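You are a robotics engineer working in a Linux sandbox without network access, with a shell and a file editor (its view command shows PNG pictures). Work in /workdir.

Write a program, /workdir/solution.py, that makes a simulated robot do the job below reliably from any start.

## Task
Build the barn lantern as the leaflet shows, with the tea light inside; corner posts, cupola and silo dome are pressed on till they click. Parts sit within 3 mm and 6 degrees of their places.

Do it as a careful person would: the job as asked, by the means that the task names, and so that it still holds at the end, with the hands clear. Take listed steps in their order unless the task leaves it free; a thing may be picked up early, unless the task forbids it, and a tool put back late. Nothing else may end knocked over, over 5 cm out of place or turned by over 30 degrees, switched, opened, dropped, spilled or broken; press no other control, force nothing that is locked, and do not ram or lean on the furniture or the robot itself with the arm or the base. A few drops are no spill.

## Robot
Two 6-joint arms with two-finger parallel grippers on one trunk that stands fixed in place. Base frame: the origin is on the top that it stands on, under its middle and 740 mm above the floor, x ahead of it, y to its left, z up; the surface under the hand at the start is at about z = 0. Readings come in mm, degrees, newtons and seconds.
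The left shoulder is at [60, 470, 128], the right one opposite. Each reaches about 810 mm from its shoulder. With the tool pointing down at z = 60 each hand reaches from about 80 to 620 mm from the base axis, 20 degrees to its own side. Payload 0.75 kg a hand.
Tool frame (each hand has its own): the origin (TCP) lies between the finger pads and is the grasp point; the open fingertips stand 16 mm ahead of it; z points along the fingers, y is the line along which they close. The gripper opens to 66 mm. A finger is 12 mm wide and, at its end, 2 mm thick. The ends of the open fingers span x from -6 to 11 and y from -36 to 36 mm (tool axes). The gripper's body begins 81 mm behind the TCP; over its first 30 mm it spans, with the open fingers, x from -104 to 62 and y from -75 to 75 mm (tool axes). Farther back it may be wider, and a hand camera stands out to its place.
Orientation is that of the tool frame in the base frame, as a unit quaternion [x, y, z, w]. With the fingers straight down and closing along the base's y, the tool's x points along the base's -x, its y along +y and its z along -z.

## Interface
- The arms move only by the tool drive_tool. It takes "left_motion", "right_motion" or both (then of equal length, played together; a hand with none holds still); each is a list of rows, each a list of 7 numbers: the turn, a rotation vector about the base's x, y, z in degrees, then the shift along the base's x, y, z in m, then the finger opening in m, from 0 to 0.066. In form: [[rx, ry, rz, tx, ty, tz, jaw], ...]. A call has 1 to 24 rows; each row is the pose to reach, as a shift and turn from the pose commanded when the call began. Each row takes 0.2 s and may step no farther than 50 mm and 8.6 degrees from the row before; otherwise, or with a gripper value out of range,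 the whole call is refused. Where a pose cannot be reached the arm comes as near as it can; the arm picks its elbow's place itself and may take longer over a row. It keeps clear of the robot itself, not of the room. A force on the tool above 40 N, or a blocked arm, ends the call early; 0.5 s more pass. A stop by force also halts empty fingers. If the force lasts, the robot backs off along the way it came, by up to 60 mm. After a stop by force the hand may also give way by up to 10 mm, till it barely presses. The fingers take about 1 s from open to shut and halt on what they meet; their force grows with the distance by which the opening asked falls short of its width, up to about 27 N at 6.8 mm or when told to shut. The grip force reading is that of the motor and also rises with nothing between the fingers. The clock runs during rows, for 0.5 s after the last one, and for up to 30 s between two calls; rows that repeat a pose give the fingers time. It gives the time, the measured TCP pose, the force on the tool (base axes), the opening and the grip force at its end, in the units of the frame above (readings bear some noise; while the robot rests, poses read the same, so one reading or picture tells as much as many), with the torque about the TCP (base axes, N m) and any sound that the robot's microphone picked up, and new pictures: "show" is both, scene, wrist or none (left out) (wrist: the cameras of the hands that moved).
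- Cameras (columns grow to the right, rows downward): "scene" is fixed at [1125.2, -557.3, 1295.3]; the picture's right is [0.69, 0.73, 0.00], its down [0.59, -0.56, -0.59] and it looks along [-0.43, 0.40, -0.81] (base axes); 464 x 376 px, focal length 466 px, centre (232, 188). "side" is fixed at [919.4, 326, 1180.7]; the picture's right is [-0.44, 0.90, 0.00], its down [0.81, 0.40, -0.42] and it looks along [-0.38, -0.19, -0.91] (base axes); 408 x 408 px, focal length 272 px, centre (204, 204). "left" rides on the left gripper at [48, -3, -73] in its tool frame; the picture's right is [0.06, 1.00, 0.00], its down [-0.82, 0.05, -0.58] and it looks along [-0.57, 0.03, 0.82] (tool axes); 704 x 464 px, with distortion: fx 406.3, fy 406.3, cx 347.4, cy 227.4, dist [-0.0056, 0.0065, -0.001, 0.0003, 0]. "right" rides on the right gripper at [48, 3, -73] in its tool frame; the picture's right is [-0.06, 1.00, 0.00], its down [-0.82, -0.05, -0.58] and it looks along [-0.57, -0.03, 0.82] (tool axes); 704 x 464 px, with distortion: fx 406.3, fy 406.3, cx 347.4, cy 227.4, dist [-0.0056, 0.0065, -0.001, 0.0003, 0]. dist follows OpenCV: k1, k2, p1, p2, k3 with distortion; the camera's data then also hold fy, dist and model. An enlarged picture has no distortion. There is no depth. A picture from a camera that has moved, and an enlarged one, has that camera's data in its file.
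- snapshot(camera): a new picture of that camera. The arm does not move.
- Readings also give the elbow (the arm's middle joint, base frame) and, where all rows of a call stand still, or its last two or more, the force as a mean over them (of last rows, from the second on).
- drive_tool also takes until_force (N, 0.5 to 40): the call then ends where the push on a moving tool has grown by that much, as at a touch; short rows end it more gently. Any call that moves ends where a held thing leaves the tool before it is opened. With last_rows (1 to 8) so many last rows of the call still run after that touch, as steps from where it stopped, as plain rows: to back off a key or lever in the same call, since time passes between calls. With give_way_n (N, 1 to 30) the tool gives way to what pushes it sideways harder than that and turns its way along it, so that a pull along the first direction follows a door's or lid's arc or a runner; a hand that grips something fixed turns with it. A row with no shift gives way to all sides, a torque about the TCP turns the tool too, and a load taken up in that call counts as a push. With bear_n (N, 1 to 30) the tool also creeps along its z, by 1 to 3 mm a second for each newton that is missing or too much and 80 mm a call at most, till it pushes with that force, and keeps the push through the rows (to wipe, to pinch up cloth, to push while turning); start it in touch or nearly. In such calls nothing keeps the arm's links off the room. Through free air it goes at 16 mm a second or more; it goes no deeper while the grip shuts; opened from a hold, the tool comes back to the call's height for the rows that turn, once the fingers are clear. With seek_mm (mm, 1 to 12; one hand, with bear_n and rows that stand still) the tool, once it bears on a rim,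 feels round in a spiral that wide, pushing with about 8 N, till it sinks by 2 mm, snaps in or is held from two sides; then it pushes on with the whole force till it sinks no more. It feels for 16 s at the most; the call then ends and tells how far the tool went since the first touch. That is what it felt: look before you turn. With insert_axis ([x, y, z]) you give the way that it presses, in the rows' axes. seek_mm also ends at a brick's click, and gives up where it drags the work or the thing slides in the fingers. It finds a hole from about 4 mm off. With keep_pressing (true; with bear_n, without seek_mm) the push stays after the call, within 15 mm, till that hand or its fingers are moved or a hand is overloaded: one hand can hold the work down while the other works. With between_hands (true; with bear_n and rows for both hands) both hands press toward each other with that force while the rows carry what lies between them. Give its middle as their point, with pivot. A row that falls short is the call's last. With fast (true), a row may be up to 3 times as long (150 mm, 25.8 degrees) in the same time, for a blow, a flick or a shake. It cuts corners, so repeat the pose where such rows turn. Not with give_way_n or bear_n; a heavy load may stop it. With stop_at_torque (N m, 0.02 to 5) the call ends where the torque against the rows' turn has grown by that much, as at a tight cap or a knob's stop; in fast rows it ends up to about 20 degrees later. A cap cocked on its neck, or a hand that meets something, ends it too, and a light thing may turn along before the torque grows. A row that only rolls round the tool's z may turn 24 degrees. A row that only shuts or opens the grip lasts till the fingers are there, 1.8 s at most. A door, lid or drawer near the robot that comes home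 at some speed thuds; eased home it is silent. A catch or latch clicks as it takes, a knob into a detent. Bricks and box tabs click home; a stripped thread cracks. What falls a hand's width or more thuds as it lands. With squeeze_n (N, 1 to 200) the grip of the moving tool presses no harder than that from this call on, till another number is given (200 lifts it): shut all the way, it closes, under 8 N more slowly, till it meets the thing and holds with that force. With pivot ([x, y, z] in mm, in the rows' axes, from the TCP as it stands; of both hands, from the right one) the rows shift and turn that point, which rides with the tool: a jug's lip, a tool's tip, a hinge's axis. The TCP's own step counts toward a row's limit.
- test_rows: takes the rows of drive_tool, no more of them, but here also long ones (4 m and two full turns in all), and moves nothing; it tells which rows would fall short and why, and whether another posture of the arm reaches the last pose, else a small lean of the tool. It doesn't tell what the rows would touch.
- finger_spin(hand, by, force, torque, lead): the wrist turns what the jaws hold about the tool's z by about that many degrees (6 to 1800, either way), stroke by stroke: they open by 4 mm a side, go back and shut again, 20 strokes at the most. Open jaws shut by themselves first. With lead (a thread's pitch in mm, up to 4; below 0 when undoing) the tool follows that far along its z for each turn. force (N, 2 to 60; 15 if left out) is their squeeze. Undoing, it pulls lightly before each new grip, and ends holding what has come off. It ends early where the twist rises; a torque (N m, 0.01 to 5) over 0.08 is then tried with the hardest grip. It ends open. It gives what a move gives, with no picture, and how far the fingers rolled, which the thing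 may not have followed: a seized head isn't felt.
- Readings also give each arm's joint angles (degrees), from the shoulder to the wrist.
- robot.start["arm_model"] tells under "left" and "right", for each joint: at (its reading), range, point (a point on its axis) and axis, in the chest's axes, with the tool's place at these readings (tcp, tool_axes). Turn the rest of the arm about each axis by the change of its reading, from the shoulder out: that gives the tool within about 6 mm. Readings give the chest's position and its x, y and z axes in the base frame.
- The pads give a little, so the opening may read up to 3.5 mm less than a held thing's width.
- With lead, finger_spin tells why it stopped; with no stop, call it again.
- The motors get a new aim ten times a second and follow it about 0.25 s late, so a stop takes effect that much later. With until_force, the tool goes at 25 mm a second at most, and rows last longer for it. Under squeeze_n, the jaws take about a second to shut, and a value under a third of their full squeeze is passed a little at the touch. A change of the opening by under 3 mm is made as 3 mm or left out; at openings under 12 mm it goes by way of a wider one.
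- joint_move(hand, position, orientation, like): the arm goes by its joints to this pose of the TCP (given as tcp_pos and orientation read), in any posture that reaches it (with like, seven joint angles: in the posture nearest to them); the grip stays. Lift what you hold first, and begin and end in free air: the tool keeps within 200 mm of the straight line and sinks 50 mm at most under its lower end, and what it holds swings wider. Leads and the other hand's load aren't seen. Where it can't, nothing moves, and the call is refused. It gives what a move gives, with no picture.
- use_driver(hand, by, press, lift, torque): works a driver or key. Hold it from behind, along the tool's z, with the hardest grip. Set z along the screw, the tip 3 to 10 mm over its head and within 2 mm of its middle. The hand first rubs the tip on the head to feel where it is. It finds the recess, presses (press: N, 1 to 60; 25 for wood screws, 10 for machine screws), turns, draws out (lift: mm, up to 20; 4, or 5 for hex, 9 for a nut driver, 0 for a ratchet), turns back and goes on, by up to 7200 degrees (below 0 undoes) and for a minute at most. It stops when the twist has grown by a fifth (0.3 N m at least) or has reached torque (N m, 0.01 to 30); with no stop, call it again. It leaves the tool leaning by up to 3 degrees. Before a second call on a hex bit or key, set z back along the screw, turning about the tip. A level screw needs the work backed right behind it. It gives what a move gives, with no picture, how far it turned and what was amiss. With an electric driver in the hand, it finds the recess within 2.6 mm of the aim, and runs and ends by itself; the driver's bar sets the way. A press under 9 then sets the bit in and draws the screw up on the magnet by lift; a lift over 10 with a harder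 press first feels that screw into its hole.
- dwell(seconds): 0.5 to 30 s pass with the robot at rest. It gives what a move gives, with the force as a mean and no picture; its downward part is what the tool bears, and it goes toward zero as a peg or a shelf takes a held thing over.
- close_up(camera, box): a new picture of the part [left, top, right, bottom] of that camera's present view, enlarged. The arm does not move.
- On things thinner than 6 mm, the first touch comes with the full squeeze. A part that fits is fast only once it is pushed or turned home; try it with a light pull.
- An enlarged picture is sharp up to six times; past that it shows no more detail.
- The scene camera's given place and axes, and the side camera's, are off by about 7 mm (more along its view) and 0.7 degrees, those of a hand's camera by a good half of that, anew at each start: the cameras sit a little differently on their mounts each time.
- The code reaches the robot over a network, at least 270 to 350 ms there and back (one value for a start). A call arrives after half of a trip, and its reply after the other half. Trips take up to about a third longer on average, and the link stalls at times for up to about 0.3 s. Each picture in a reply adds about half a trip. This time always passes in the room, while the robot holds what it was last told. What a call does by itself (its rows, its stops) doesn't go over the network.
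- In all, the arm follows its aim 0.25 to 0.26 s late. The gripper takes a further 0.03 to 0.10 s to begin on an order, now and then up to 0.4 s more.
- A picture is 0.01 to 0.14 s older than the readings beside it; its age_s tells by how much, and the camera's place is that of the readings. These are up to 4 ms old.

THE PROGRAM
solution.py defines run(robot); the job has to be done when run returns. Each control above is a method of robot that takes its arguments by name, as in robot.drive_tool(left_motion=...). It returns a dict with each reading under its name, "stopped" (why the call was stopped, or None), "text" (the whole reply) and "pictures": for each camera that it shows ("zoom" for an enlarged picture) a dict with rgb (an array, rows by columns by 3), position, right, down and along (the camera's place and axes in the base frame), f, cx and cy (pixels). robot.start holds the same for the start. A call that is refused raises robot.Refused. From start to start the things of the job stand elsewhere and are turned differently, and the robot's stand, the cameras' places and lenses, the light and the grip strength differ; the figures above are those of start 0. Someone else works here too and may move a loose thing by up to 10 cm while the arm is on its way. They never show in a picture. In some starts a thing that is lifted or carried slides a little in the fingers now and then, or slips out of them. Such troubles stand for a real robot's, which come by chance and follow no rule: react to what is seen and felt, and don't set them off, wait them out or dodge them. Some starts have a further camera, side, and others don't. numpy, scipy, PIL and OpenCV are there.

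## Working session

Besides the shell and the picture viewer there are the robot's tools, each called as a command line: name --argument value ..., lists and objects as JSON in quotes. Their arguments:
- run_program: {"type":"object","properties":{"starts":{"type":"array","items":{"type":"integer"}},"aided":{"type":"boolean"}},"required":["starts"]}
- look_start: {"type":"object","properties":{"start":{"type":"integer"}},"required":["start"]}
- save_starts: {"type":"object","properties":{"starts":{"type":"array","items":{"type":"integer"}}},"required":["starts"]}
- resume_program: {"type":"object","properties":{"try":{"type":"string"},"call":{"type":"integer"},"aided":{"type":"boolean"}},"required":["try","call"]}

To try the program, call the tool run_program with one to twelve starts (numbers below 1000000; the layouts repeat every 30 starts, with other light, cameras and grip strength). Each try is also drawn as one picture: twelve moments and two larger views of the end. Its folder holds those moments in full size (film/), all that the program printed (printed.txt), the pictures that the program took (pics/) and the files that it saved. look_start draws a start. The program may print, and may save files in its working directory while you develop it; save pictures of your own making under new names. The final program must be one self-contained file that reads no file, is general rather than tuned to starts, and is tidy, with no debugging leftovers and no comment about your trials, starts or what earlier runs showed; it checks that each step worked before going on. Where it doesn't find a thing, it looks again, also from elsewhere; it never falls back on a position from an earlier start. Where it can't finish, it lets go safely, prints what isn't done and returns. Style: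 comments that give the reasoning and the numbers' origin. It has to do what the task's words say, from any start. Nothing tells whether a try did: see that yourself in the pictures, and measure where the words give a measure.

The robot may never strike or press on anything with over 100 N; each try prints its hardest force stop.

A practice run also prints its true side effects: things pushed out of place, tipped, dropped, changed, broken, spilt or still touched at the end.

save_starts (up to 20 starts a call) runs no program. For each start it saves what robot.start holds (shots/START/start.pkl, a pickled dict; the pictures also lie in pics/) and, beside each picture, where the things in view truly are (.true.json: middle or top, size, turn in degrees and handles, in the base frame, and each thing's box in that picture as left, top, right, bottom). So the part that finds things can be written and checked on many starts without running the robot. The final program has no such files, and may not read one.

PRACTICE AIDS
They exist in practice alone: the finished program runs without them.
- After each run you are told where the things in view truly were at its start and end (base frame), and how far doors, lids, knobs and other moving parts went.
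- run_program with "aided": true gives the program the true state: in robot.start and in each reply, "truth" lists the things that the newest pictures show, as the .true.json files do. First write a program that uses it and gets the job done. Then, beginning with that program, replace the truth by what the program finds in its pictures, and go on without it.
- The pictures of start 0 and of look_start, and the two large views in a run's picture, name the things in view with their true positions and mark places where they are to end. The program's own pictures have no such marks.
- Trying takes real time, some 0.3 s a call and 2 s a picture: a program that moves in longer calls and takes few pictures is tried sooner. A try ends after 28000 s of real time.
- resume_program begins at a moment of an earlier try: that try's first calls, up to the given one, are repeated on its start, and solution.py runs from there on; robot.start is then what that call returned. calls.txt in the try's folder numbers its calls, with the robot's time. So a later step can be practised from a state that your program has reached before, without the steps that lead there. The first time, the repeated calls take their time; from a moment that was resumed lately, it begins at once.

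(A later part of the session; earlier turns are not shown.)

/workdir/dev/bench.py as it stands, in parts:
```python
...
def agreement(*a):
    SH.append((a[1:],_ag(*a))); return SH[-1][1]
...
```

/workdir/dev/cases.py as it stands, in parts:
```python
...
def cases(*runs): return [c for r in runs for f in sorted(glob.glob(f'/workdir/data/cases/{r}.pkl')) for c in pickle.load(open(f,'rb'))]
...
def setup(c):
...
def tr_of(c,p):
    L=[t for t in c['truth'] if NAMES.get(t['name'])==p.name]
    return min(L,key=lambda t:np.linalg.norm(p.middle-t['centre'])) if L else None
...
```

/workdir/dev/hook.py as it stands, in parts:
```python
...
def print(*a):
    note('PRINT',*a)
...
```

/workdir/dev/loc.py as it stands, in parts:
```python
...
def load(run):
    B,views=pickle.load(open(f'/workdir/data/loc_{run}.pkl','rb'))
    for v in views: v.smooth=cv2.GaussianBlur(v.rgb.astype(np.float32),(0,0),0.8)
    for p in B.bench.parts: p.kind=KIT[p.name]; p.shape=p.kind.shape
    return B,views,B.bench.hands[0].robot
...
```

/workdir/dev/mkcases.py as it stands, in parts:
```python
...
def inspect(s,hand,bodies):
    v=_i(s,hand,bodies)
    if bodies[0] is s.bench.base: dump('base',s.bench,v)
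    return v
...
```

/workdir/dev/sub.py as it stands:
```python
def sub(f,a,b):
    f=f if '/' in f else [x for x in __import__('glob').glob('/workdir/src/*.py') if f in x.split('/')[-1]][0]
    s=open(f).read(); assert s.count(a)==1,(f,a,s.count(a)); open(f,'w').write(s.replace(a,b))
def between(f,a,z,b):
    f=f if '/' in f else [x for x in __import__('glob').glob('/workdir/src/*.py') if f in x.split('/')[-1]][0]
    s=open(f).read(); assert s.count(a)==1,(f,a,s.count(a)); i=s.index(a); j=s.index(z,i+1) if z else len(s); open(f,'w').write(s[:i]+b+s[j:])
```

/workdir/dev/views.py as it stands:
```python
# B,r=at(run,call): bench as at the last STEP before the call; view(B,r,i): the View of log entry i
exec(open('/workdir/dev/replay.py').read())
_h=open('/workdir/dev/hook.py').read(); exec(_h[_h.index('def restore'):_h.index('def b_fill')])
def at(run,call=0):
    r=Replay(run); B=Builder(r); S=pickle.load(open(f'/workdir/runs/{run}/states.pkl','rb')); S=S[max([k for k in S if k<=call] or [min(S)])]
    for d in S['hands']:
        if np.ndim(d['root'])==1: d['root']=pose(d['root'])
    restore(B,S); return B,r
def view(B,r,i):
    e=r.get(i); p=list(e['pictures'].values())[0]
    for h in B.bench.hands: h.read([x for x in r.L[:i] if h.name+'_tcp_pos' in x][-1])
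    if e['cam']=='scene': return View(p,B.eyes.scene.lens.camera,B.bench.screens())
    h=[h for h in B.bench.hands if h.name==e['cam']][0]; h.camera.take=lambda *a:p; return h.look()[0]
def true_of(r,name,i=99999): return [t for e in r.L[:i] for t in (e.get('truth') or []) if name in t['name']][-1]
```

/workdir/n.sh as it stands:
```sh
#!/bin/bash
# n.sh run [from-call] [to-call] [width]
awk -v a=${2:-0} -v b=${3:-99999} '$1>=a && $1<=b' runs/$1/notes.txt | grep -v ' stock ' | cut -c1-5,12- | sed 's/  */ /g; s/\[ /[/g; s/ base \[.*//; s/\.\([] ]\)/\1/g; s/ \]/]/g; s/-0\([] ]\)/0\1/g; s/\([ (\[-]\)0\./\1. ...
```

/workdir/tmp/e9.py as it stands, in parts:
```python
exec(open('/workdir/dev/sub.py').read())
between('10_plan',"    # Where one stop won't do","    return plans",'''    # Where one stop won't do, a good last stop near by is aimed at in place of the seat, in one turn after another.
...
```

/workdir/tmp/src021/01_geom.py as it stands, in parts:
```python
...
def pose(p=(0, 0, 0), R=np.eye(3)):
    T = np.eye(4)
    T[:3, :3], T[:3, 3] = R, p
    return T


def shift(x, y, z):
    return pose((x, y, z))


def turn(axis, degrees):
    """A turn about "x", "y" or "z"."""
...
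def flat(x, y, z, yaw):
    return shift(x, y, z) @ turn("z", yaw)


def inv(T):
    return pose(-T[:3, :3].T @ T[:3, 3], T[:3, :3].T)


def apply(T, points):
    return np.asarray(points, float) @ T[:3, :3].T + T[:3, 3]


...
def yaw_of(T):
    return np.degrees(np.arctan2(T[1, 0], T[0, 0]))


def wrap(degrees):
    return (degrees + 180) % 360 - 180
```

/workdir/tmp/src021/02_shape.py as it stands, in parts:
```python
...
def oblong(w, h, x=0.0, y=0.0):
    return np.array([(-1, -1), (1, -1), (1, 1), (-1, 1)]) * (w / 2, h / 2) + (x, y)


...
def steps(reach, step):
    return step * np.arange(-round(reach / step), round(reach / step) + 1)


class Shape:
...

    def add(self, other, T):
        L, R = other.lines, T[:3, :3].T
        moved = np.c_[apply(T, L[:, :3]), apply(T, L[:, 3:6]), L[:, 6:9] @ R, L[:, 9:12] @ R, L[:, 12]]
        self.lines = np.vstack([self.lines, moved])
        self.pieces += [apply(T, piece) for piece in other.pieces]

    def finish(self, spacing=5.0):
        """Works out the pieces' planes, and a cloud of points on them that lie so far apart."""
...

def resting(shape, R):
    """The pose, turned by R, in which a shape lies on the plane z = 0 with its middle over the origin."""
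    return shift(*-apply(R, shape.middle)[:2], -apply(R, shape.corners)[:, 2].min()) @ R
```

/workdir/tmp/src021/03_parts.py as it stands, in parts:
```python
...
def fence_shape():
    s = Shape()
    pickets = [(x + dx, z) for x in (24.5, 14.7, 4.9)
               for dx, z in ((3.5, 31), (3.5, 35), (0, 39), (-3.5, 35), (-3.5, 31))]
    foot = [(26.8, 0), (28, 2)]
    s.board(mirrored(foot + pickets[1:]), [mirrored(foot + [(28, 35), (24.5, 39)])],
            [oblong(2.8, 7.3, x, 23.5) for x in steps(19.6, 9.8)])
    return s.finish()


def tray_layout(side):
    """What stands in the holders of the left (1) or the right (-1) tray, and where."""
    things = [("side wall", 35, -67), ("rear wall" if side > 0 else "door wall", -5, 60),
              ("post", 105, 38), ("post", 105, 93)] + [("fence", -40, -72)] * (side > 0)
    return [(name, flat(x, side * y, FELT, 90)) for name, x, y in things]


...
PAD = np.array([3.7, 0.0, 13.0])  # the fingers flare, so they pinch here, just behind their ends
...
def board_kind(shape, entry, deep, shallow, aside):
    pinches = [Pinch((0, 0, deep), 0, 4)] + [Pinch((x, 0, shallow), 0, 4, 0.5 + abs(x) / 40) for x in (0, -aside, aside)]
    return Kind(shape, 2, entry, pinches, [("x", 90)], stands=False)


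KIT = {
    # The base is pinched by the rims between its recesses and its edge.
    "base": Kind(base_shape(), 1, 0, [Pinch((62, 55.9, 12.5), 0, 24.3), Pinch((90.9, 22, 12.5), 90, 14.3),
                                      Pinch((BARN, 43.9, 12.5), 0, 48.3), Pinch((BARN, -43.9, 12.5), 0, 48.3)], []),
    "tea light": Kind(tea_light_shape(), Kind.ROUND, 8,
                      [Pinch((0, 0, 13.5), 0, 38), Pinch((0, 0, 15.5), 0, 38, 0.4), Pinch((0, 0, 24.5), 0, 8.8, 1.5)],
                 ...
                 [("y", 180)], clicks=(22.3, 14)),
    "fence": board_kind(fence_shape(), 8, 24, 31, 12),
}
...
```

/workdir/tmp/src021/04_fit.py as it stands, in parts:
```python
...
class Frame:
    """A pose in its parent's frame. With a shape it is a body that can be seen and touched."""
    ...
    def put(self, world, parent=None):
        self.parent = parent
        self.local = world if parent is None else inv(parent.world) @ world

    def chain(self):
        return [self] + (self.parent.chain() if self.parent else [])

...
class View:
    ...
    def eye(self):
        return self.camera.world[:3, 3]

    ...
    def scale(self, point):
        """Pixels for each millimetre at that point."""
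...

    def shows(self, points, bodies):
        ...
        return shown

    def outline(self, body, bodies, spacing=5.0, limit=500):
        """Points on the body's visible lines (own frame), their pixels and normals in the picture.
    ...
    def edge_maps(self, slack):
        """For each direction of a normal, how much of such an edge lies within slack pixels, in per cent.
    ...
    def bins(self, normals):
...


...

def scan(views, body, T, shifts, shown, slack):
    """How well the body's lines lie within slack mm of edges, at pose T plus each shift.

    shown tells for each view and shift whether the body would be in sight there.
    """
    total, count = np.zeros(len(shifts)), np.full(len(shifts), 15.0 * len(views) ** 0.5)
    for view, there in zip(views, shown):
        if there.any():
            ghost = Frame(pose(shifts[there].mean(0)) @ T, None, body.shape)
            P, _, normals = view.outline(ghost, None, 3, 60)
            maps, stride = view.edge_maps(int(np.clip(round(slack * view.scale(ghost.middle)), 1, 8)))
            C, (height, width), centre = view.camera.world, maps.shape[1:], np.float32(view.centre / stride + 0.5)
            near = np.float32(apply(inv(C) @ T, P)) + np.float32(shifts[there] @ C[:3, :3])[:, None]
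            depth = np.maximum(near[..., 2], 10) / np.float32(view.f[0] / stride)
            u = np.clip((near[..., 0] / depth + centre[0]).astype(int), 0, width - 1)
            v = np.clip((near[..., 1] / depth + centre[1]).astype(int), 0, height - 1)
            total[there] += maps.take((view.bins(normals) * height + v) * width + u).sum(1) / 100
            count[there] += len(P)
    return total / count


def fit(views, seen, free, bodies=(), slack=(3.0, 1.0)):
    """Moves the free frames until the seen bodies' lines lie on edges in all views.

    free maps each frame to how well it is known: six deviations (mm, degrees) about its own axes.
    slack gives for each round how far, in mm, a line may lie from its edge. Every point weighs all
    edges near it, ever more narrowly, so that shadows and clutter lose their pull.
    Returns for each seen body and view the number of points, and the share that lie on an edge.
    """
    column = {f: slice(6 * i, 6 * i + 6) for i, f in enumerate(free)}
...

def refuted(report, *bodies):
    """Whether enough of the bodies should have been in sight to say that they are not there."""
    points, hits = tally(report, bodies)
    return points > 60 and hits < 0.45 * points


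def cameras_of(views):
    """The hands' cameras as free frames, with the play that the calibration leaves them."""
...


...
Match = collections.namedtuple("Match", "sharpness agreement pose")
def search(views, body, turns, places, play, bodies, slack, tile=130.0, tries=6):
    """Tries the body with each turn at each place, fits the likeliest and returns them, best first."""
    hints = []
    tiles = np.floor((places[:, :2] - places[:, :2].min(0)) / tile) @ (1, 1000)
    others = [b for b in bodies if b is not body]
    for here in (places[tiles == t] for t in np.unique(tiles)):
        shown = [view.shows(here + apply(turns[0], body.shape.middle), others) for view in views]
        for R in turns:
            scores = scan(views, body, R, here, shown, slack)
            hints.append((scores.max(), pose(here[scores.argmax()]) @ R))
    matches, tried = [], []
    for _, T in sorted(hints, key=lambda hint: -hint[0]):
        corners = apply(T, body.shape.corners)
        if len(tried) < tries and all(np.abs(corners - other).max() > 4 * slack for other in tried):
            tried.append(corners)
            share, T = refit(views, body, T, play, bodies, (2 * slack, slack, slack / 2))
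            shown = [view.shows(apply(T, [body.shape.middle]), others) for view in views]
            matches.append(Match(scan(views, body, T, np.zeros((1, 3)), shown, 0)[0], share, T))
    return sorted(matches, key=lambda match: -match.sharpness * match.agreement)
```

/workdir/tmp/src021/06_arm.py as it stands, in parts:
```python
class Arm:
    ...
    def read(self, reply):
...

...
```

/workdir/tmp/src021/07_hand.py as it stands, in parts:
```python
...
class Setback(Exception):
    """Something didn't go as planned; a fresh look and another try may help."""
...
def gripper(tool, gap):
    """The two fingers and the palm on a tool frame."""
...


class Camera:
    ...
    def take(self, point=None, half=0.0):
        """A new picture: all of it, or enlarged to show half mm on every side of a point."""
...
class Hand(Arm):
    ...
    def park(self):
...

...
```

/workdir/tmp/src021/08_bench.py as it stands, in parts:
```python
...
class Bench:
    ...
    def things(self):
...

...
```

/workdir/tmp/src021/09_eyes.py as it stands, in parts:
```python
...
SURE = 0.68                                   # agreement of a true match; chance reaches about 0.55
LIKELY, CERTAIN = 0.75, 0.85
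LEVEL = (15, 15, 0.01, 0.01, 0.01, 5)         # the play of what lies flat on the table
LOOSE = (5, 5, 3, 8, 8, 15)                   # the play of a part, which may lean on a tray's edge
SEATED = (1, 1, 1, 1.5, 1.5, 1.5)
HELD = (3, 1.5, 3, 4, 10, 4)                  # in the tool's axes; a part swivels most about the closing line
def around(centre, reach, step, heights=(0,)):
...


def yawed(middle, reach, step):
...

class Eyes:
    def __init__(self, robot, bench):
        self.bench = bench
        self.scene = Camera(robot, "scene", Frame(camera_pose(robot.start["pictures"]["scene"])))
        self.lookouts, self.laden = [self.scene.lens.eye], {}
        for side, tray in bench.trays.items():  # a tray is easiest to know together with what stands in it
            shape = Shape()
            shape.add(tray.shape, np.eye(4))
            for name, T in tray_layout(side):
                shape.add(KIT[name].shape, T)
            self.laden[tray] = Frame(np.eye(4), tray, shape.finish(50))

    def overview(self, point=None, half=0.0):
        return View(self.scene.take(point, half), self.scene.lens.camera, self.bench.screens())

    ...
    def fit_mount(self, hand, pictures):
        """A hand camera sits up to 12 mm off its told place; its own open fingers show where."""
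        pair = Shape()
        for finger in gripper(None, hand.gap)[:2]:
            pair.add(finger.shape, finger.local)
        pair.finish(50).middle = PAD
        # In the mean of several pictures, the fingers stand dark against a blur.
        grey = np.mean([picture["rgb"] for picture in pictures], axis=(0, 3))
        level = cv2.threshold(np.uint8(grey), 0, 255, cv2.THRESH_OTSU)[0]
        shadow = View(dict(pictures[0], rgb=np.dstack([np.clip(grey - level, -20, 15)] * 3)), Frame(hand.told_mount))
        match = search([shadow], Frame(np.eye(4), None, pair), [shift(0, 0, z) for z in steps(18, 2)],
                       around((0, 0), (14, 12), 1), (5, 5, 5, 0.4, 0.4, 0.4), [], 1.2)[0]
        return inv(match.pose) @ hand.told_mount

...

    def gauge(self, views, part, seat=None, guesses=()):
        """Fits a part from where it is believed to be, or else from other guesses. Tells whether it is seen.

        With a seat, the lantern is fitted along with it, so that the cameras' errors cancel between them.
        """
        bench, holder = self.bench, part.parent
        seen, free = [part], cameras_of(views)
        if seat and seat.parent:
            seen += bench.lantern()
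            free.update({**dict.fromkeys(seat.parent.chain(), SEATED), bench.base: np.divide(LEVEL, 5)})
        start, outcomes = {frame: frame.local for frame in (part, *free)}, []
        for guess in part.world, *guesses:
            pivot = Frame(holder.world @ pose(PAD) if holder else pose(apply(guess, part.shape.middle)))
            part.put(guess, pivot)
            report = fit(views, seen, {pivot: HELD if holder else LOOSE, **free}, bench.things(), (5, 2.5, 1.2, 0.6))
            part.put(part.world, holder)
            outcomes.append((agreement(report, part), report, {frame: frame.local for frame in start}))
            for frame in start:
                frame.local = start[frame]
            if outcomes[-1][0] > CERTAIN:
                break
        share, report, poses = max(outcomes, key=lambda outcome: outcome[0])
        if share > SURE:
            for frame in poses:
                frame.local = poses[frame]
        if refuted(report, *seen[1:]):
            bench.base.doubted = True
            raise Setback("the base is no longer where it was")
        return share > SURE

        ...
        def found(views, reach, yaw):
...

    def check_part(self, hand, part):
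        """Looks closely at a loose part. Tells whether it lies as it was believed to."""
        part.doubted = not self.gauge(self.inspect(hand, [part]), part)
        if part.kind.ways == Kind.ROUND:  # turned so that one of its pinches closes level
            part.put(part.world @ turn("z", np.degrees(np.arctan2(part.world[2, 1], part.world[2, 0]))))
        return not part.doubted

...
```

View /workdir/tmp/m.jpg

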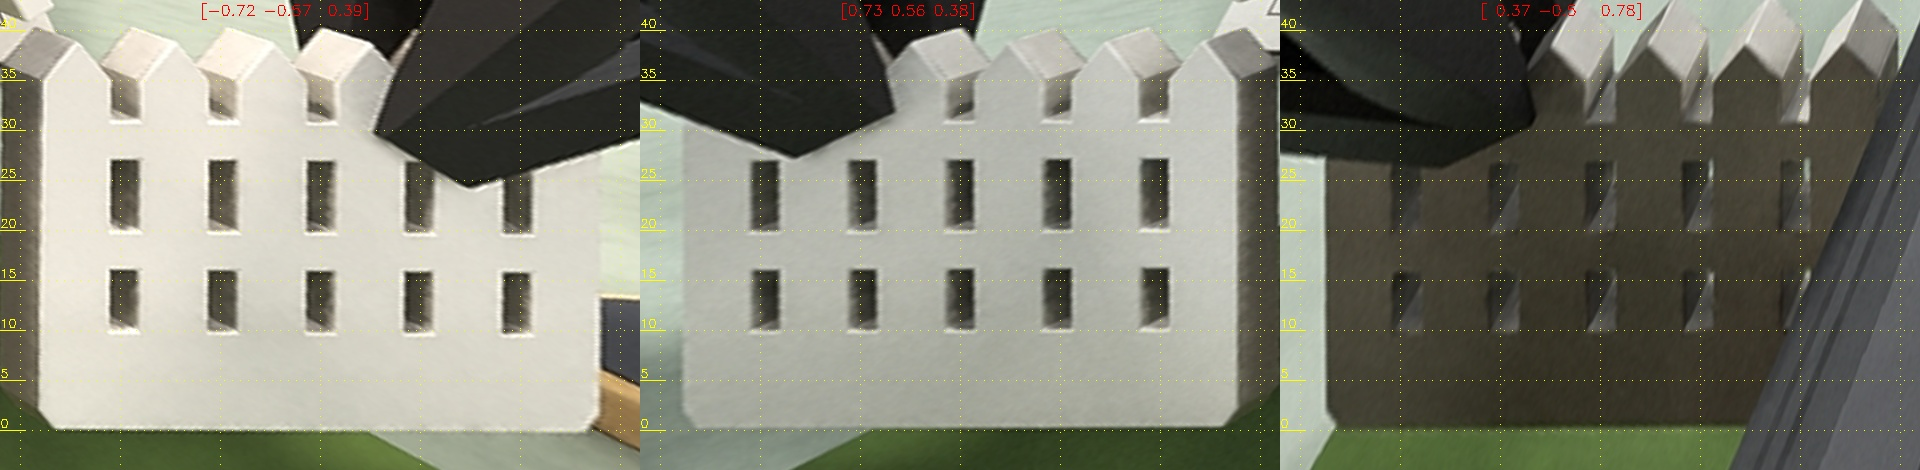

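```bash
cd /workdir && python3 - <<'E'
exec(open('dev/sub.py').read())
sub('03','[oblong(2.8, 7.3, x, 23.5) for x in steps(19.6, 9.8)])','[oblong(3, height, x, z) for x in steps(19.6, 9.8) for height, z in ((6.2, 13), (7.3, 23.5))])')
sub('03','board_kind(fence_shape(), 8, 24, 31, 12)','board_kind(fence_shape(), 8, 23, 25, 14)')
sub('02','''    def add(self, other, T):
        L, R = other.lines, T[:3, :3].T
        moved = np.c_[apply(T, L[:, :3]), apply(T, L[:, 3:6]), L[:, 6:9] @ R, L[:, 9:12] @ R, L[:, 12]]
        self.lines = np.vstack([self.lines, moved])
        self.pieces += [apply(T, piece) for piece in other.pieces]

''','')
sub('02','''def resting(shape, R):''','''def joined(members):
    """One shape to look for, made of several that are given as (shape, pose)."""
    whole = Shape()
    for shape, T in members:
        L, R = shape.lines, T[:3, :3].T
        moved = np.c_[apply(T, L[:, :3]), apply(T, L[:, 3:6]), L[:, 6:9] @ R, L[:, 9:12] @ R, L[:, 12]]
        whole.lines = np.vstack([whole.lines, moved])
        whole.pieces += [apply(T, piece) for piece in shape.pieces]
    return whole.finish(50)


def resting(shape, R):''')
between('09','        self.lookouts, self.laden =','    def overview','''        self.lookouts = [self.scene.lens.eye]
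        self.laden = {}  # a tray is easiest to know together with what stands in it
        for side, tray in bench.trays.items():
            members = [(tray.shape, np.eye(4))] + [(KIT[name].shape, T) for name, T in tray_layout(side)]
            self.laden[tray] = Frame(np.eye(4), tray, joined(members))

''')
between('09','        pair = Shape()','        # In the mean of','''        pair = joined((finger.shape, finger.local) for finger in gripper(None, hand.gap)[:2])
        pair.middle = PAD
''')
between('09','    def gauge(self','    def check_part','''    def find_lantern(self, views, reach, yaw):
        """Seeks the base with all that stands on it, within so many mm and degrees. Tells whether it is found."""
        base, lantern = self.bench.base, self.bench.lantern()
        whole = Frame(base.world, None, joined((thing.shape, inv(base.world) @ thing.world) for thing in lantern))
        match = search(views, whole, yawed(yaw_of(base.world), yaw, 3), around(base.middle, (reach, reach), 4), LEVEL,
                       [thing for thing in self.bench.things() if thing not in lantern], 3, tries=3)[0]
        if match.agreement > SURE:
            base.put(match.pose)
        return match.agreement > SURE

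    def check_base(self, hand):
        """Looks closely where the base stands; from afar first, if it may have been moved."""
        bench, base = self.bench, self.bench.base
        if base.doubted:
            bench.park()
            self.find_lantern([self.overview(base.middle, 260)], 130, 180)
        views = self.inspect(hand, bench.lantern())
        base.doubted = not (self.find_lantern(views, 20, 12) or self.find_lantern(views, 130, 180))
        if base.doubted:
            raise Setback("the base is not to be seen")

    def gauge(self, views, part, seat=None):
        """Measures a part near where it is believed to be. Tells whether it is seen.

        With a seat, the lantern is fitted along with it, so that the cameras' errors cancel between them.
        """
        bench, holder, free = self.bench, part.parent, cameras_of(views)
        lantern = bench.lantern() if seat and seat.parent else []
        if lantern:
            free.update({**dict.fromkeys(seat.parent.chain(), SEATED), bench.base: np.divide(LEVEL, 5)})
        centre = holder.world @ pose(PAD) if holder else pose(part.middle)

        def trial(T):
            before, pivot = {frame: frame.local for frame in (part, *free)}, Frame(centre)
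            part.put(T, pivot)
            report = fit(views, [part, *lantern], {pivot: HELD if holder else LOOSE, **free}, bench.things(),
                         (5, 2.5, 1.2, 0.6))
            part.put(part.world, holder)
            after = {frame: frame.local for frame in before}
            for frame in before:
                frame.local = before[frame]
            return report, after

        report, poses = trial(part.world)
        if refuted(report, *lantern, below=SURE):
            bench.base.doubted = not self.find_lantern(views, 20, 12)
            if bench.base.doubted:
                raise Setback("the base is no longer where it was")
            report, poses = trial(part.world)
        if agreement(report, part) < CERTAIN:  # it may have slid and swivelled, along the fingers' faces or on the table
            plane = centre @ turn("x", 90 if holder else 0)
            turns = [plane @ R @ inv(plane) @ part.world for R in yawed(0, 25, 5)]
            places = around((0, 0), (14, 14), 2) @ plane[:3, :3].T
            other = trial(search(views, part, turns, places, SEATED, bench.things(), 2, tries=3)[0].pose)
            if agreement(other[0], part) > agreement(report, part) + 0.04:
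                report, poses = other
        seen = agreement(report, part) > SURE
        for frame in poses if seen else ():
            frame.local = poses[frame]
        return seen

''')
sub('04','''def refuted(report, *bodies):''','''def refuted(report, *bodies, below=0.45):''')
sub('04','hits < 0.45 * points','hits < below * points')
E
OMP_NUM_THREADS=1 timeout 570 python3 dev/bench.py new '021*'
```

```text
332 cases, cpu 137 median [0.42 0.45 0.42]
1 1094 dome H v2 True ag 0.95 n 188 lan 0.92 n1180 e0 [-2. 1. 2.] e [-2.5 0.6 2.5] base [0.3 0. 0. ] z 1.8 0s
13 1267 fence H v2 True ag 0.82 n 276 lan 0.78 n1650 e0 [-4. -1. 5.] e [ 8.6 -2.7 0.1] base [-0.2 0.8 -0. ] z 7.4 1s
13 1305 fence H v6 False ag 0.30 n1120 lan 0.46 n3303 e0 [-5. -0. 5.] e [-4.7 -0.1 5. ] base [0. 0. 0.] z 20.2 2s
19 624 side wall H v2 True ag 0.92 n 73 lan 0.92 n1649 e0 [ 1. 0. -1.] e [ 0.8 6.4 -1. ] base [-0. 0.1 -0. ] z -0.2 1s
19 662 side wall H v2 True ag 0.91 n 70 lan 0.93 n1621 e0 [-0. -0. -1.] e [-0. 5.7 -0.9] base [-0.1 0.1 0. ] z -0.2 1s
19 694 side wall H v2 True ag 0.87 n 69 lan 0.92 n1661 e0 [ 1. 1. -1.] e [ 0.6 10. -1.3] base [ 0.4 0. -0.1] z -0.6 1s
4 602 side wall - v4 True ag 0.95 n 571 lan 0.90 n2409 e0 [-0. 2. 0.] e [ 0.2 2.4 -0.9] base [-0.2 0. 0. ] z -0.2 0s
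4 822 door wall H v2 EXC ag 0.56 n 381 lan 0.45 n1526 e0 [-13. 0. -0.] e [-13.4 0.4 -0.2] base [0. 0. 0.] z 69.5 1s
4 841 door wall H v2 EXC ag 0.86 n 382 lan 0.44 n1530 e0 [-12. -1. -0.] e [-12.3 -0.7 -0. ] base [0. 0. 0.] z 67.7 1s
4 865 door wall H v2 EXC ag 0.56 n 383 lan 0.47 n1522 e0 [-12. -1. -0.] e [-11.9 -1. -0.4] base [0. 0. 0.] z 67.3 1s
4 885 door wall H v2 EXC ag 0.87 n 376 lan 0.48 n1518 e0 [-10. 0. 1.] e [-10.5 0.3 0.9] base [0. 0. 0.] z 67.6 1s
4 917 door wall H v6 EXC ag 0.46 n1144 lan 0.47 n3428 e0 [-11. -0. 1.] e [-11.3 -0.4 1. ] base [0. 0. 0.] z 78.7 1s
4 920 door wall H v2 EXC ag 0.83 n 436 lan 0.48 n1510 e0 [-10. 0. 0.] e [-10.2 0. 0.2] base [0. 0. 0.] z 67.9 0s
4 943 door wall H v2 EXC ag 0.61 n 436 lan 0.50 n1499 e0 [-11. -1. -0.] e [-10.7 -0.5 -0.2] base [0. 0. 0.] z 68.5 0s
4 963 door wall H v2 EXC ag 0.67 n 434 lan 0.49 n1507 e0 [-11. -0. 1.] e [-10.6 -0.1 0.8] base [0. 0. 0.] z 67.5 0s
4 987 door wall H v2 EXC ag 0.52 n 437 lan 0.49 n1502 e0 [-10. 0. 0.] e [-10.5 0.1 0.5] base [0. 0. 0.] z 67.2 0s
4 1019 door wall H v6 EXC ag 0.51 n1142 lan 0.44 n3441 e0 [-10. 0. 0.] e [-10.2 0.4 0.1] base [0. 0. 0.] z 77.8 1s
4 1022 door wall H v2 EXC ag 0.83 n 429 lan 0.52 n1519 e0 [-9. 1. 0.] e [-8.7 0.7 0.2] base [0. 0. 0.] z 67.9 0s
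4 1040 door wall H v2 EXC ag 0.53 n 430 lan 0.49 n1521 e0 [-10. -0. -2.] e [-9.8 -0.4 -1.5] base [0. 0. 0.] z 66.2 0s
4 1061 door wall H v2 EXC ag 0.49 n 421 lan 0.50 n1517 e0 [-10. -0. 1.] e [-9.9 -0. 1.2] base [0. 0. 0.] z 69.9 0s
4 1082 door wall H v2 EXC ag 0.72 n 426 lan 0.50 n1497 e0 [-9. -0. 0.] e [-9.4 -0. 0.5] base [0. 0. 0.] z 67.2 0s
```

```bash
cd /workdir && python3 - <<'E'
exec(open('dev/sub.py').read())
between('04','def scan(','def fit(','''def scan(views, body, T, shifts, slack, bodies=None, shown=None):
    """How well the body's lines lie within slack mm of edges, at pose T plus each shift.

    Over small shifts the bodies hide the same lines; else shown tells for each view and shift whether it is in sight.
    """
    total, count = np.zeros(len(shifts)), np.full(len(shifts), 15.0 * len(views) ** 0.5)
    for view, there in zip(views, shown or np.ones((len(views), len(shifts)), bool)):
        if there.any():
            ghost = Frame(pose(shifts[there].mean(0)) @ T, None, body.shape)
            P, _, normals = view.outline(ghost, bodies, 3, 60 if shown else 150)
            maps, stride = view.edge_maps(int(np.clip(round(slack * view.scale(ghost.middle)), 1, 8)))
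            C, (height, width), centre = view.camera.world, maps.shape[1:], np.float32(view.centre / stride + 0.5)
            near = np.float32(apply(inv(C) @ T, P)) + np.float32(shifts[there] @ C[:3, :3])[:, None]
            depth = np.maximum(near[..., 2], 10) / np.float32(view.f[0] / stride)
            u = np.clip((near[..., 0] / depth + centre[0]).astype(int), 0, width - 1)
            v = np.clip((near[..., 1] / depth + centre[1]).astype(int), 0, height - 1)
            total[there] += maps.take((view.bins(normals) * height + v) * width + u).sum(1) / 100
            count[there] += len(P)
    return total / count


''')
between('04','    hints = []\n','    matches, tried','''    hints, others = [], [b for b in bodies if b is not body]
    tiles = np.floor((places[:, :2] - places[:, :2].min(0)) / tile) @ (1, 1000)
    for here in (places[tiles == t] for t in np.unique(tiles)):
        sight = {"bodies": others}
        if np.ptp(places, axis=0).max() > 45:
            sight = {"shown": [view.shows(here + apply(turns[0], body.shape.middle), others) for view in views]}
        for R in turns:
            scores = scan(views, body, R, here, slack, **sight)
            hints.append((scores.max(), pose(here[scores.argmax()]) @ R))
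''')
sub('04','''            shown = [view.shows(apply(T, [body.shape.middle]), others) for view in views]
            matches.append(Match(scan(views, body, T, np.zeros((1, 3)), shown, 0)[0], share, T))''','''            matches.append(Match(scan(views, body, T, np.zeros((1, 3)), 0, others)[0], share, T))''')
E
OMP_NUM_THREADS=1 timeout 570 python3 dev/bench.py new '021*'; cat dev/loc.py dev/cache.py; ls data
```

```text
332 cases, cpu 149 median [0.38 0.45 0.41]
1 1094 dome H v2 True ag 0.95 n 188 lan 0.92 n1180 e0 [-2. 1. 2.] e [-2.5 0.6 2.5] base [0.3 0. 0. ] z 1.8 0s
13 1267 fence H v2 True ag 0.90 n 262 lan 0.77 n1655 e0 [-4. -1. 5.] e [-1.4 -2.7 0. ] base [-0.1 0.7 -0. ] z 7.3 1s
4 602 side wall - v4 True ag 0.95 n 571 lan 0.90 n2409 e0 [-0. 2. 0.] e [ 0.2 2.4 -0.9] base [-0.2 0. 0. ] z -0.2 0s
import sys,resource
exec(open('/workdir/dev/views.py').read())
def load(run):
    B,views=pickle.load(open(f'/workdir/data/loc_{run}.pkl','rb'))
    for v in views: v.smooth=cv2.GaussianBlur(v.rgb.astype(np.float32),(0,0),0.8)
    for p in B.bench.parts: p.kind=KIT[p.name]; p.shape=p.kind.shape
    return B,views,B.bench.hands[0].robot
Replay.__setstate__=lambda s,d:s.__dict__.update(d)
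def err(B,r,p):
    T=[np.array(t['centre']) for e in r.L for t in e.get('truth') or [] if NAMES.get(t['name'])==p.name]
    return min(np.linalg.norm(p.middle-B.bench.base.middle+true_of(r,'base',5)['centre']-t) for t in T) if T else -1
if __name__=='__main__' and not os.environ.get('LIB'):
  for run in sys.argv[1:]:
    B,views,r=load(run); out=[]
    for p in sorted(B.bench.parts,key=lambda p:-p.shape.radius):
        if not p.known:
            t=time.process_time(); x=B.eyes.locate(p,views,(470,0),(280,620)); e=err(B,r,p)
            out.append('%s %.2f %.0fs%s'%(p.name[:4],x,time.process_time()-t,' BAD%.0f'%e if e>4 else ''))
    print(run,'|'.join(out),'%dMB'%(resource.getrusage(0).ru_maxrss//1000),flush=True)
    for v in views: v.maps={}; v.smooth=None
    pickle.dump((B,views),open(f'/workdir/data/loc_{run}b.pkl','wb'))
# pickles the builder and the survey views at the first locate
import sys,resource
exec(open('/workdir/dev/views.py').read())
class Done(Exception): pass
def g(s,p,views,*a):
    for v in views: v.maps={}; v.smooth=None
    r.L=[{k:e.get(k) for k in ('truth',)} for e in r.L[:r.i+1]]
    pickle.dump((B,views),open(f'/workdir/data/loc_{run}.pkl','wb')); raise Done
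Eyes.locate=g
for run in sys.argv[1:]:
    t=time.process_time(); r=Loose(run); B=Builder(r)
    try: B.prepare()
    except Done: print(run,'ok',[p.name for p in B.bench.parts if not p.known and not p.kind.stands],end=' ')
    except Exception as e: print(run,repr(e)[:100],end=' ')
    print('%.0fs %dMB'%(time.process_time()-t,resource.getrusage(0).ru_maxrss//1000),flush=True)
cal0.pkl
cal1.pkl
cal_019_start1.pkl
cal_019_start10.pkl
cal_019_start11.pkl
cal_019_start12.pkl
cal_019_start13.pkl
cal_019_start2.pkl
cal_019_start3.pkl
cal_019_start4.pkl
cal_019_start6.pkl
cal_019_start8.pkl
cal_019_start9.pkl
cases
loc_019_start1.pkl
loc_019_start10.pkl
loc_019_start10b.pkl
loc_019_start11.pkl
loc_019_start11b.pkl
loc_019_start12.pkl
loc_019_start12b.pkl
loc_019_start13.pkl
loc_019_start13b.pkl
loc_019_start1b.pkl
loc_019_start2.pkl
loc_019_start2b.pkl
loc_019_start3.pkl
loc_019_start3b.pkl
loc_019_start4.pkl
loc_019_start4b.pkl
loc_019_start6.pkl
loc_019_start6b.pkl
loc_019_start8.pkl
loc_019_start8b.pkl
loc_019_start9.pkl
loc_019_start9b.pkl
m1
m2
m3
stance_0.pkl
stance_1.pkl
stance_16.pkl
stance_3.pkl
stance_4.pkl
stance_6.pkl
steps0.pkl
steps2.pkl
```

```bash
cd /workdir && cat > tmp/a.py <<'E'
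exec(open('/workdir/dev/cases.py').read())
rng=np.random.default_rng(0)
def berr(c,b):
    t=tr_of(c,b.base); return np.r_[(b.base.middle-t['centre'])[:2],wrap(yaw_of(b.base.world)-t['yaw'])]
for c in cases('021_start13','021_start19','021_start4','021_start14'):
    if c['kind']=='base' and sum(x is not None for x in c['seats']):
        B,V,_,_=setup(c); b=B.bench; t=time.process_time(); r=B.eyes.find_lantern(V,20,12); e=berr(c,b); t=time.process_time()-t
        b.base.local=b.base.local@flat(*rng.uniform(-70,70,2),0,rng.uniform(-40,40)); t2=time.process_time(); r2=B.eyes.find_lantern(V,130,180)
        print(c['run'],c['call'],len(b.lantern()),len(V),r,e.round(1),'%.0fs'%t,'| far',r2,berr(c,b).round(1),'%.0fs'%(time.process_time()-t2))
E
OMP_NUM_THREADS=1 python3 tmp/a.py > tmp/a.log 2>&1 & 
OMP_NUM_THREADS=1 timeout 560 python3 dev/loc.py 019_start1 019_start11 019_start13 019_start3 019_start6 019_start8 019_start9 019_start4; cat tmp/a.log
```

```text
019_start1 roof 0.84 60s|silo 0.90 2s|vane 0.89 1s|tea  0.95 3s|dome 0.80 14s|cupo 0.92 13s 321MB
019_start11 roof 0.88 12s|silo 0.91 2s|vane 0.90 1s|tea  0.93 3s|dome 0.86 3s|cupo 0.90 14s 339MB
019_start13 roof 0.91 11s BAD6|silo 0.94 3s BAD6|vane 0.89 1s BAD8|tea  0.94 2s|dome 0.88 3s BAD5|cupo 0.92 13s BAD5 339MB
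019_start3 roof 0.88 12s|silo 0.89 3s|vane 0.92 4s|tea  0.94 3s|dome 0.78 15s|cupo 0.79 34s 384MB
019_start6 roof 0.93 11s|silo 0.85 3s|vane 0.90 2s|tea  0.94 3s|dome 0.85 2s BAD6|cupo 0.91 13s 384MB
019_start8 roof 0.90 11s|silo 0.91 3s|vane 0.84 4s|tea  0.96 2s|dome 0.87 2s|cupo 0.90 12s 384MB
019_start9 roof 0.94 11s|silo 0.87 2s|vane 0.90 5s|tea  0.95 3s|dome 0.85 5s|cupo 0.87 12s 407MB
019_start4 roof 0.90 10s|silo 0.92 2s|vane 0.80 4s|tea  0.92 3s|dome 0.79 14s|cupo 0.84 32s 421MB
021_start13 1316 15 4 True [ 5.5 -8.5 -1.3] 1s | far True [ 5.5 -8.5 -1.3] 5s
021_start13 1326 15 4 True [ 5.5 -8.4 -1.3] 1s | far True [ 5.5 -8.4 -1.3] 4s
021_start19 705 7 4 True [ 4.9 -1.1  0.4] 1s | far True [ 4.9 -1.1  0.3] 4s
021_start19 715 7 4 True [ 5.1 -1.1  0.3] 1s | far True [ 5.  -1.1  0.4] 3s
021_start19 763 7 4 True [ 5.  -1.   0.4] 1s | far True [ 5.1 -1.1  0.4] 3s
021_start19 773 7 4 True [ 4.9 -1.   0.4] 1s | far True [ 4.9 -1.   0.4] 3s
021_start19 783 7 4 True [ 4.9 -1.1  0.4] 1s | far False [ 16.9 -28.7 -37.4] 3s
021_start19 793 7 4 True [ 5.  -1.1  0.4] 1s | far True [ 5.  -1.1  0.4] 3s
021_start19 803 7 4 True [ 5.1 -1.3  0.4] 1s | far True [ 5.1 -1.3  0.4] 4s
021_start4 1108 9 4 True [ 1.9 -4.  -0.7] 1s | far True [ 1.9 -4.  -0.7] 3s
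021_start4 1118 9 4 True [ 1.8 -3.9 -0.6] 1s | far True [ 1.7 -4.  -0.6] 4s
```

```bash
cd /workdir && grep -h -c 'DONE' runs/0{18,19,20,21}*/notes.txt | tr '\n' ' '; echo; grep -E 'DONE (post|cupola|dome)' runs/0{18,19,20,21}*/notes.txt | grep -v clicked | cut -c6-110 | awk '{print $1,$2,$5,$6,$7,$8,$9,$10}' | sed 's/.notes.txt//' | head -50; grep -h PRESS runs/0{18,19,20,21}*/notes.txt | awk '{print $4}' | sort | uniq -c
```

```text
15 9 0 0 15 0 0 20 0 13 0 19 0 1 0 0 15 19 12 13 16 18 18 18 17 10 19 13 6 10 16 
018_start0: 290 post [-0.2 -0.1 1.3 0. -0.
018_start0: 365 post [ 0. -0. 0. 0.
018_start0: 422 post [ 0.1 0.1 1.4 -0.
018_start0: 501 post [-0. 0. 0. 0. 0.
018_start0: 908 cupola [0. 0. 0. 0. 0.
018_start0:1073 1954.5 [0. 0. 0. 0. 0. 0.]
018_start1: 247 post [-0. 0. 0. 0. 0.
018_start1: 308 post [0. 0. 0. 0. 0.
018_start1: 364 post [0. 0. 0. 0. 0.
018_start1: 421 post [-0. -0. 0. 0. 0.
018_start5: 250 post [ 0. -0. 0. 0.
018_start5: 309 post [0. 0. 0. 0. 0.
018_start5: 369 post [-0.3 -0.1 1.5 -0.1 -0.1
018_start5: 450 post [-0.4 -0.2 1.5 -0. -0.1
018_start5: 848 cupola [0. 0. 0. 0. 0.
018_start5:1034 1885.3 [-0.1 -0.1 1.4 -0.2 -0.3 0.
019_start10: 358 post [-0.2 -0.1 1.5 0.1 -0.1
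019_start10: 868 cupola [-0.4 0.1 0.9 -0.1 -0.1
019_start10:1081 2080.9 [-0.1 -0.2 1.1 -0. -0.3 0.
019_start12: 517 post [ 0.1 -0.2 1.3 0.1
019_start12: 945 cupola [-0.1 0.2 1.2 -0.3 -0.3
019_start2: 466 post [ 0.1 0.1 1.7 -0.1
019_start2:1116 2074.2 [ 0.4 -0.7 0.3 1.2 0.5
019_start9: 432 post [ 0.2 -0.3 1.5 -0.
019_start9: 884 cupola [ 0.2 0.1 0.1 -0.3
019_start9: 917 cupola [-0.1 -0.2 -0.4 -0.3 1.
019_start9: 958 cupola [-0.1 0. -0.1 0.2 0.
019_start9: 988 cupola [-0.3 0.2 -0.1 0.9 0.8
020_start12: 800 cupola [-0.1 0.1 1.2 -0.2 -0.3
020_start12: 995 dome [ 1. -0.5 0.8 0.
020_start3: 388 post [-0.3 -0.3 1.3 0. -0.
020_start3: 468 post [-0.1 -0.1 1.3 -0. 0.
020_start4: 379 post [ 0.3 0.1 1.4 -0.1
020_start4: 461 post [-0.2 0.1 1.3 0. -0.
020_start6: 308 post [ 0.2 0.1 1.4 -0.
020_start6: 386 post [ 0.2 0.2 1.4 0.
020_start6: 471 post [ 0.2 0.1 1.3 -0.
020_start6: 549 post [-0.1 -0.2 1.3 -0. 0.
020_start6: 972 cupola [ 0.3 -0.1 0.9 0.
020_start7: 390 post [-0.2 -0.1 1.3 0. 0.1
020_start8: 411 post [-0.1 -0. 1.4 -0.1 -0.
021_start1: 865 cupola [ 0.1 -0.3 0.9 -0.1
021_start13: 338 post [-0. -0.2 1.3 0. -0.
021_start13: 475 post [-0.2 -0.2 1.3 -0. -0.
021_start13: 920 cupola [-0.2 -0.4 0.9 -0. 0.2
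021_start14: 524 post [ 0.1 -0.1 1.5 0.1
021_start15: 304 post [-0.1 -0.1 1.5 -0.1 0.
021_start15: 507 post [ 0.1 -0.1 1.4 -0.1
021_start16: 451 post [-0.1 -0.1 1.6 -0.1 0.
021_start16: 530 post [ 0.4 0.2 1.3 -0.1
     10 cupola
      3 dome
     27 post
```

```bash
cd /workdir && grep -h -A8 PRESS runs/0{18,19,20,21}*/notes.txt | grep -E 'PRESS|sink|DONE|PRINT' | awk '/PRESS/{printf "\n%s:",$4} /sink/{printf " %s %s %s %s",($4=="CLICK"?"C":"-"),$(NF-2),$(NF-1),$NF} /DONE/{printf " %s",$5} /PRINT/{printf " SETBACK"}' | sort | cut -c1-80 | paste - - | head -40
```

```text
	cupola: C -1.5 p17) f21 clicked SETBACK
cupola: C -1.7 p20) f18 clicked	cupola: C -2.1 p20) f19 clicked
cupola: C -2.5 p20) f20 clicked	cupola: C -2.9 p17) f21 clicked SETBACK
cupola: C -2.9 p20) f16 clicked	cupola: C -2.9 p20) f28 clicked
cupola: [-0.1	cupola: [-0.1
cupola: [-0.3 SETBACK	dome: C -2.1 p20) f19 clicked
dome: C -2.7 p17) f17 clicked	dome: C -2.8 p17) f16 clicked
post: C -0.8 p20) f20 clicked	post: C -0.8 p20) f27 clicked
post: C -0.8 p23) f20 clicked	post: C -0.9 p20) f25 clicked
post: C -1.0 p20) f19 clicked	post: C -1.0 p20) f24 clicked
post: C -1.1 p20) f16 clicked	post: C -1.1 p20) f20 clicked
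post: C -1.1 p20) f20 clicked	post: C -1.2 p17) f22 clicked
post: C -1.2 p23) f26 clicked	post: C -1.3 p20) f19 clicked
post: C -1.3 p20) f23 clicked	post: C -1.4 p17) f16 clicked
post: C -1.4 p17) f18 clicked	post: C -1.4 p20) f21 clicked
post: C -1.4 p20) f25 clicked	post: C -1.4 p20) f26 clicked
post: C -1.5 p17) f18 clicked	post: C -1.5 p20) f22 clicked
post: C -1.5 p23) f26 clicked	post: C -1.6 p17) f22 clicked SETBACK
post: C -1.6 p17) f23 clicked	post: C -1.6 p20) f19 clicked
post: C -1.6 p20) f22 clicked	post: C -1.8 p20) f20 clicked
post: C -1.9 p20) f20 clicked	
```

```bash
cd /workdir && ./n.sh 019_start9 860 920 200 | sed 's/ tilt [0-9]*\/[0-9a-zA-Z]*//' | head -14; python3 - <<'E'
import pickle
L=pickle.load(open('/workdir/runs/019_start9/log.pkl','rb'))
print([(e['n'],e['what'],e.get('heard')) for e in L[800:1000] if e.get('heard')])
for i in (860,884,917,988):
    print([ (t['name'][-6:],t['foot_top_z']) for t in L[i].get('truth',[]) if 'cupola' in t['name'] or 'roof' in t['name']])
import glob,collections
c=collections.Counter()
for f in glob.glob('/workdir/runs/02*/log.pkl'):
    for e in pickle.load(open(f,'rb')):
        if e.get('heard'): c[e['what'],str(e['heard'])]+=1
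print(c)
E
grep -h PRINT runs/02[01]*/notes.txt | cut -c19- | sed 's/[0-9]\+/N/g' | sort | uniq -c | sort -rn | cut -c1-150
```

```text
 861 gauge cupola ag .97 v2 t1 chg [.1 .1 -.2 .4 -.4 -.7] err [.7 -.1 .9] seat [-.5 .7 10 -.4 .1 0]
 866 sink (-.4 .1 11.1) (.1 .6 9.0) (-.2 -.1 7.0) (-.0 -.1 3.9) f4
 871 sink (-.0 -.1 3.9) (-.9 -.4 1.9 p1) (-.2 -.4 1.8 p1) (-.3 -.4 1.6 p3) (.7 -.6 1.6 p5) (.5 -.5 1.5 p7) f9
 873 gauge cupola ag .92 v2 t1 chg [-.9 0 .9 .1 .7 .2] err [1 0 .1] seat [-.2 -.2 -.1 -.1 .2 0]
 877 sink (.1 -.2 -.1) (-.5 .1 -1.2 p9) (-.3 -.3 -1.2 p9) (.1 -.1 -1.4 p12) (-.1 -.3 -1.5 p15) f13
 884 gauge cupola ag .91 v4 t1 chg [-.6 .6 1.3 .9 -.7 .7] err [-.4 .7 .1] seat [.2 .1 .1 -.3 .4 0]
 884 DONE cupola [.2 .1 .1 -.3 .4 0]
 884 STEP cupola 1
 886 PRESS cupola
 910 STOP stopped in row 1 (right hand): the force on the tool passed its limit at 46 N (the readings are from after the stop); the commanded pose is now the measured one
 917 gauge cupola ag .87 v4 t1 chg [0 .6 .4 -.8 .4 .3] err [.6 .3 .5] seat [-.1 -.2 -.4 -.3 1 0]
 917 DONE cupola [-.1 -.2 -.4 -.3 1 0]
 917 STEP cupola 1
 919 PRESS cupola
[]
[('n roof', [73.0, 142.0]), ('cupola', [143.0, 180.0])]
[('n roof', [73.0, 142.0]), ('cupola', [134.0, 171.0])]
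[('n roof', [73.0, 142.0]), ('cupola', [134.0, 171.0])]
[('n roof', [73.0, 142.0]), ('cupola', [134.0, 171.0])]
Counter({('drive_tool', 'snap'): 72})
     28 Setback: the base is not to be seen.
     15 Setback: row N steps farther than a row can; nothing moved.
      9 Not done: a fence is not in its place.
      8 Setback: no hand can take the vane to its seat.
      8 Not done: a vane is not in its place.
      8 Not done: a silo is not in its place.
      8 Not done: a dome is not in its place.
      6 Setback: the vane has slipped out of the left hand.
      5 Setback: the fingers have shut to N mm, which isn't the vane.
      4 Setback: the vane has slipped out of the right hand.
      4 Not done: a cupola is not in its place.
      4 Giving up: the vane can't be fitted.
      3 Setback: no hand can take the side wall to its seat.
      3 Setback: no hand can take the door wall to its seat.
      3 Not done: a roof is not in its place.
      2 Setback: the vane is no longer where it was.
      2 Setback: the tea light is no longer where it was.
      2 Setback: something keeps the fingers from the post.
      2 Not done: a door wall is not in its place.
      1 Setback: the side wall is no longer where it was.
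      1 Setback: the side wall doesn't go into its seat.
      1 Setback: the rear wall is no longer where it was.
      1 Setback: the fingers have shut to N mm, which isn't the base.
      1 Setback: the fence is not to be seen in the fingers.
      1 Setback: the door wall doesn't go into its seat.
      1 Setback: the base has slipped out of the right hand.
      1 Setback: something keeps the fingers from the base.
      1 Not done: a side wall is not in its place.
      1 Not done: a rear wall is not in its place.
      1 Giving up: the side wall can't be fitted.
      1 Giving up: the roof can't be fitted.
      1 Giving up: the fence can't be fitted.
      1 Giving up: the door wall can't be fitted.
      1 Giving up: the cupola can't be fitted.
```

```bash
cd /workdir && grep -c 'steps farther' runs/02*/notes.txt | grep -v ':0'; python3 - <<'E'
import pickle,glob,numpy as np
for f in sorted(glob.glob('/workdir/runs/01[6-9]*/log.pkl')+glob.glob('/workdir/runs/02*/log.pkl')):
    L=pickle.load(open(f,'rb')); last={}; near={}; out=[]
    for e in L:
        for h in ('left','right'):
            if h+'_tcp_pos' in e:
                for k,(n,c) in last.items(): near[k]=min(near.get(k,999),np.linalg.norm(np.array(e[h+'_tcp_pos'])-c))
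        if not e['pics']: continue
        names=[t['name'] for t in e.get('truth') or []]
        for t in e.get('truth') or []:
            k=t['name']
            if 'post' in k or 'side wall' in k or 'centre' not in t: continue
            c=np.array(t['centre'])
            if k in last and np.linalg.norm(c-last[k][1])>6 and near.get(k,999)>(135 if 'base' in k else 75) and last[k][1][2]<70: out.append((k,last[k][0],e['n'],(c-last[k][1]).tolist(),round(near.get(k,999))))
            last[k]=(e['n'],c); near[k]=999
    if out: print(f[14:-8],len(out),out[:3])
E
```

```text
runs/020_start3/notes.txt:8
runs/020_start4/notes.txt:7
018_start1 1 [('silo dome', 102, 106, [38.0, -29.0, -6.0], 94)]
018_start2 10 [('barn rear wall', 113, 116, [-54.0, 7.0, 0.0], 139), ('fish weather vane', 113, 116, [-48.0, 2.0, 0.0], 92), ('barn silo', 113, 116, [-61.0, 5.0, 0.0], 190)]
018_start3 1 [('barn silo', 104, 106, [-26.0, -7.0, -29.0], 96)]
019_start10 4 [('barn lantern parts board', 131, 195, [-59.0, -518.0, 0.0], 222), ('barn lantern parts board', 451, 492, [61.0, 518.0, 0.0], 151), ('barn lantern parts board', 500, 557, [-61.0, -518.0, 0.0], 93)]
019_start12 8 [('barn lantern parts board', 171, 237, [36.0, -520.0, 0.0], 177), ('barn lantern parts board', 245, 292, [-36.0, 520.0, 0.0], 134), ('barn lantern parts board', 299, 311, [36.0, -520.0, 0.0], 161)]
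019_start4 11 [('barn rear wall', 157, 159, [23.0, 10.0, 0.0], 76), ('barn silo', 157, 159, [28.0, 12.0, 0.0], 167), ('picket fence', 157, 159, [20.0, 11.0, 0.0], 141)]
020_start12 8 [('barn lantern parts board', 114, 148, [36.0, -520.0, 0.0], 176), ('barn lantern parts board', 156, 206, [-36.0, 520.0, 0.0], 135), ('barn lantern parts board', 213, 225, [36.0, -520.0, 0.0], 160)]
020_start4 1 [('barn yard base', 114, 115, [-33.0, 9.0, 0.0], 999)]
020_start8 8 [('barn lantern parts board', 98, 134, [75.0, -547.0, 0.0], 213), ('barn lantern parts board', 254, 303, [-75.0, 547.0, 0.0], 151), ('barn lantern parts board', 372, 442, [75.0, -547.0, 0.0], 131)]
021_start1 1 [('led tea light', 526, 540, [-16.0, 3.0, 0.0], 118)]
021_start13 1 [('led tea light', 199, 213, [-13.0, -51.0, 0.0], 79)]
021_start14 1 [('fish weather vane', 563, 588, [6.0, -2.0, 0.0], 147)]
021_start16 3 [('picket fence', 1041, 1050, [-9.0, 8.0, 0.0], 164), ('silo dome', 1041, 1050, [-8.0, 6.0, 0.0], 234), ('fish weather vane', 1073, 1075, [63.0, -74.0, 0.0], 91)]
021_start6 1 [('fish weather vane', 1000, 1003, [46.0, 21.0, 0.0], 103)]
```

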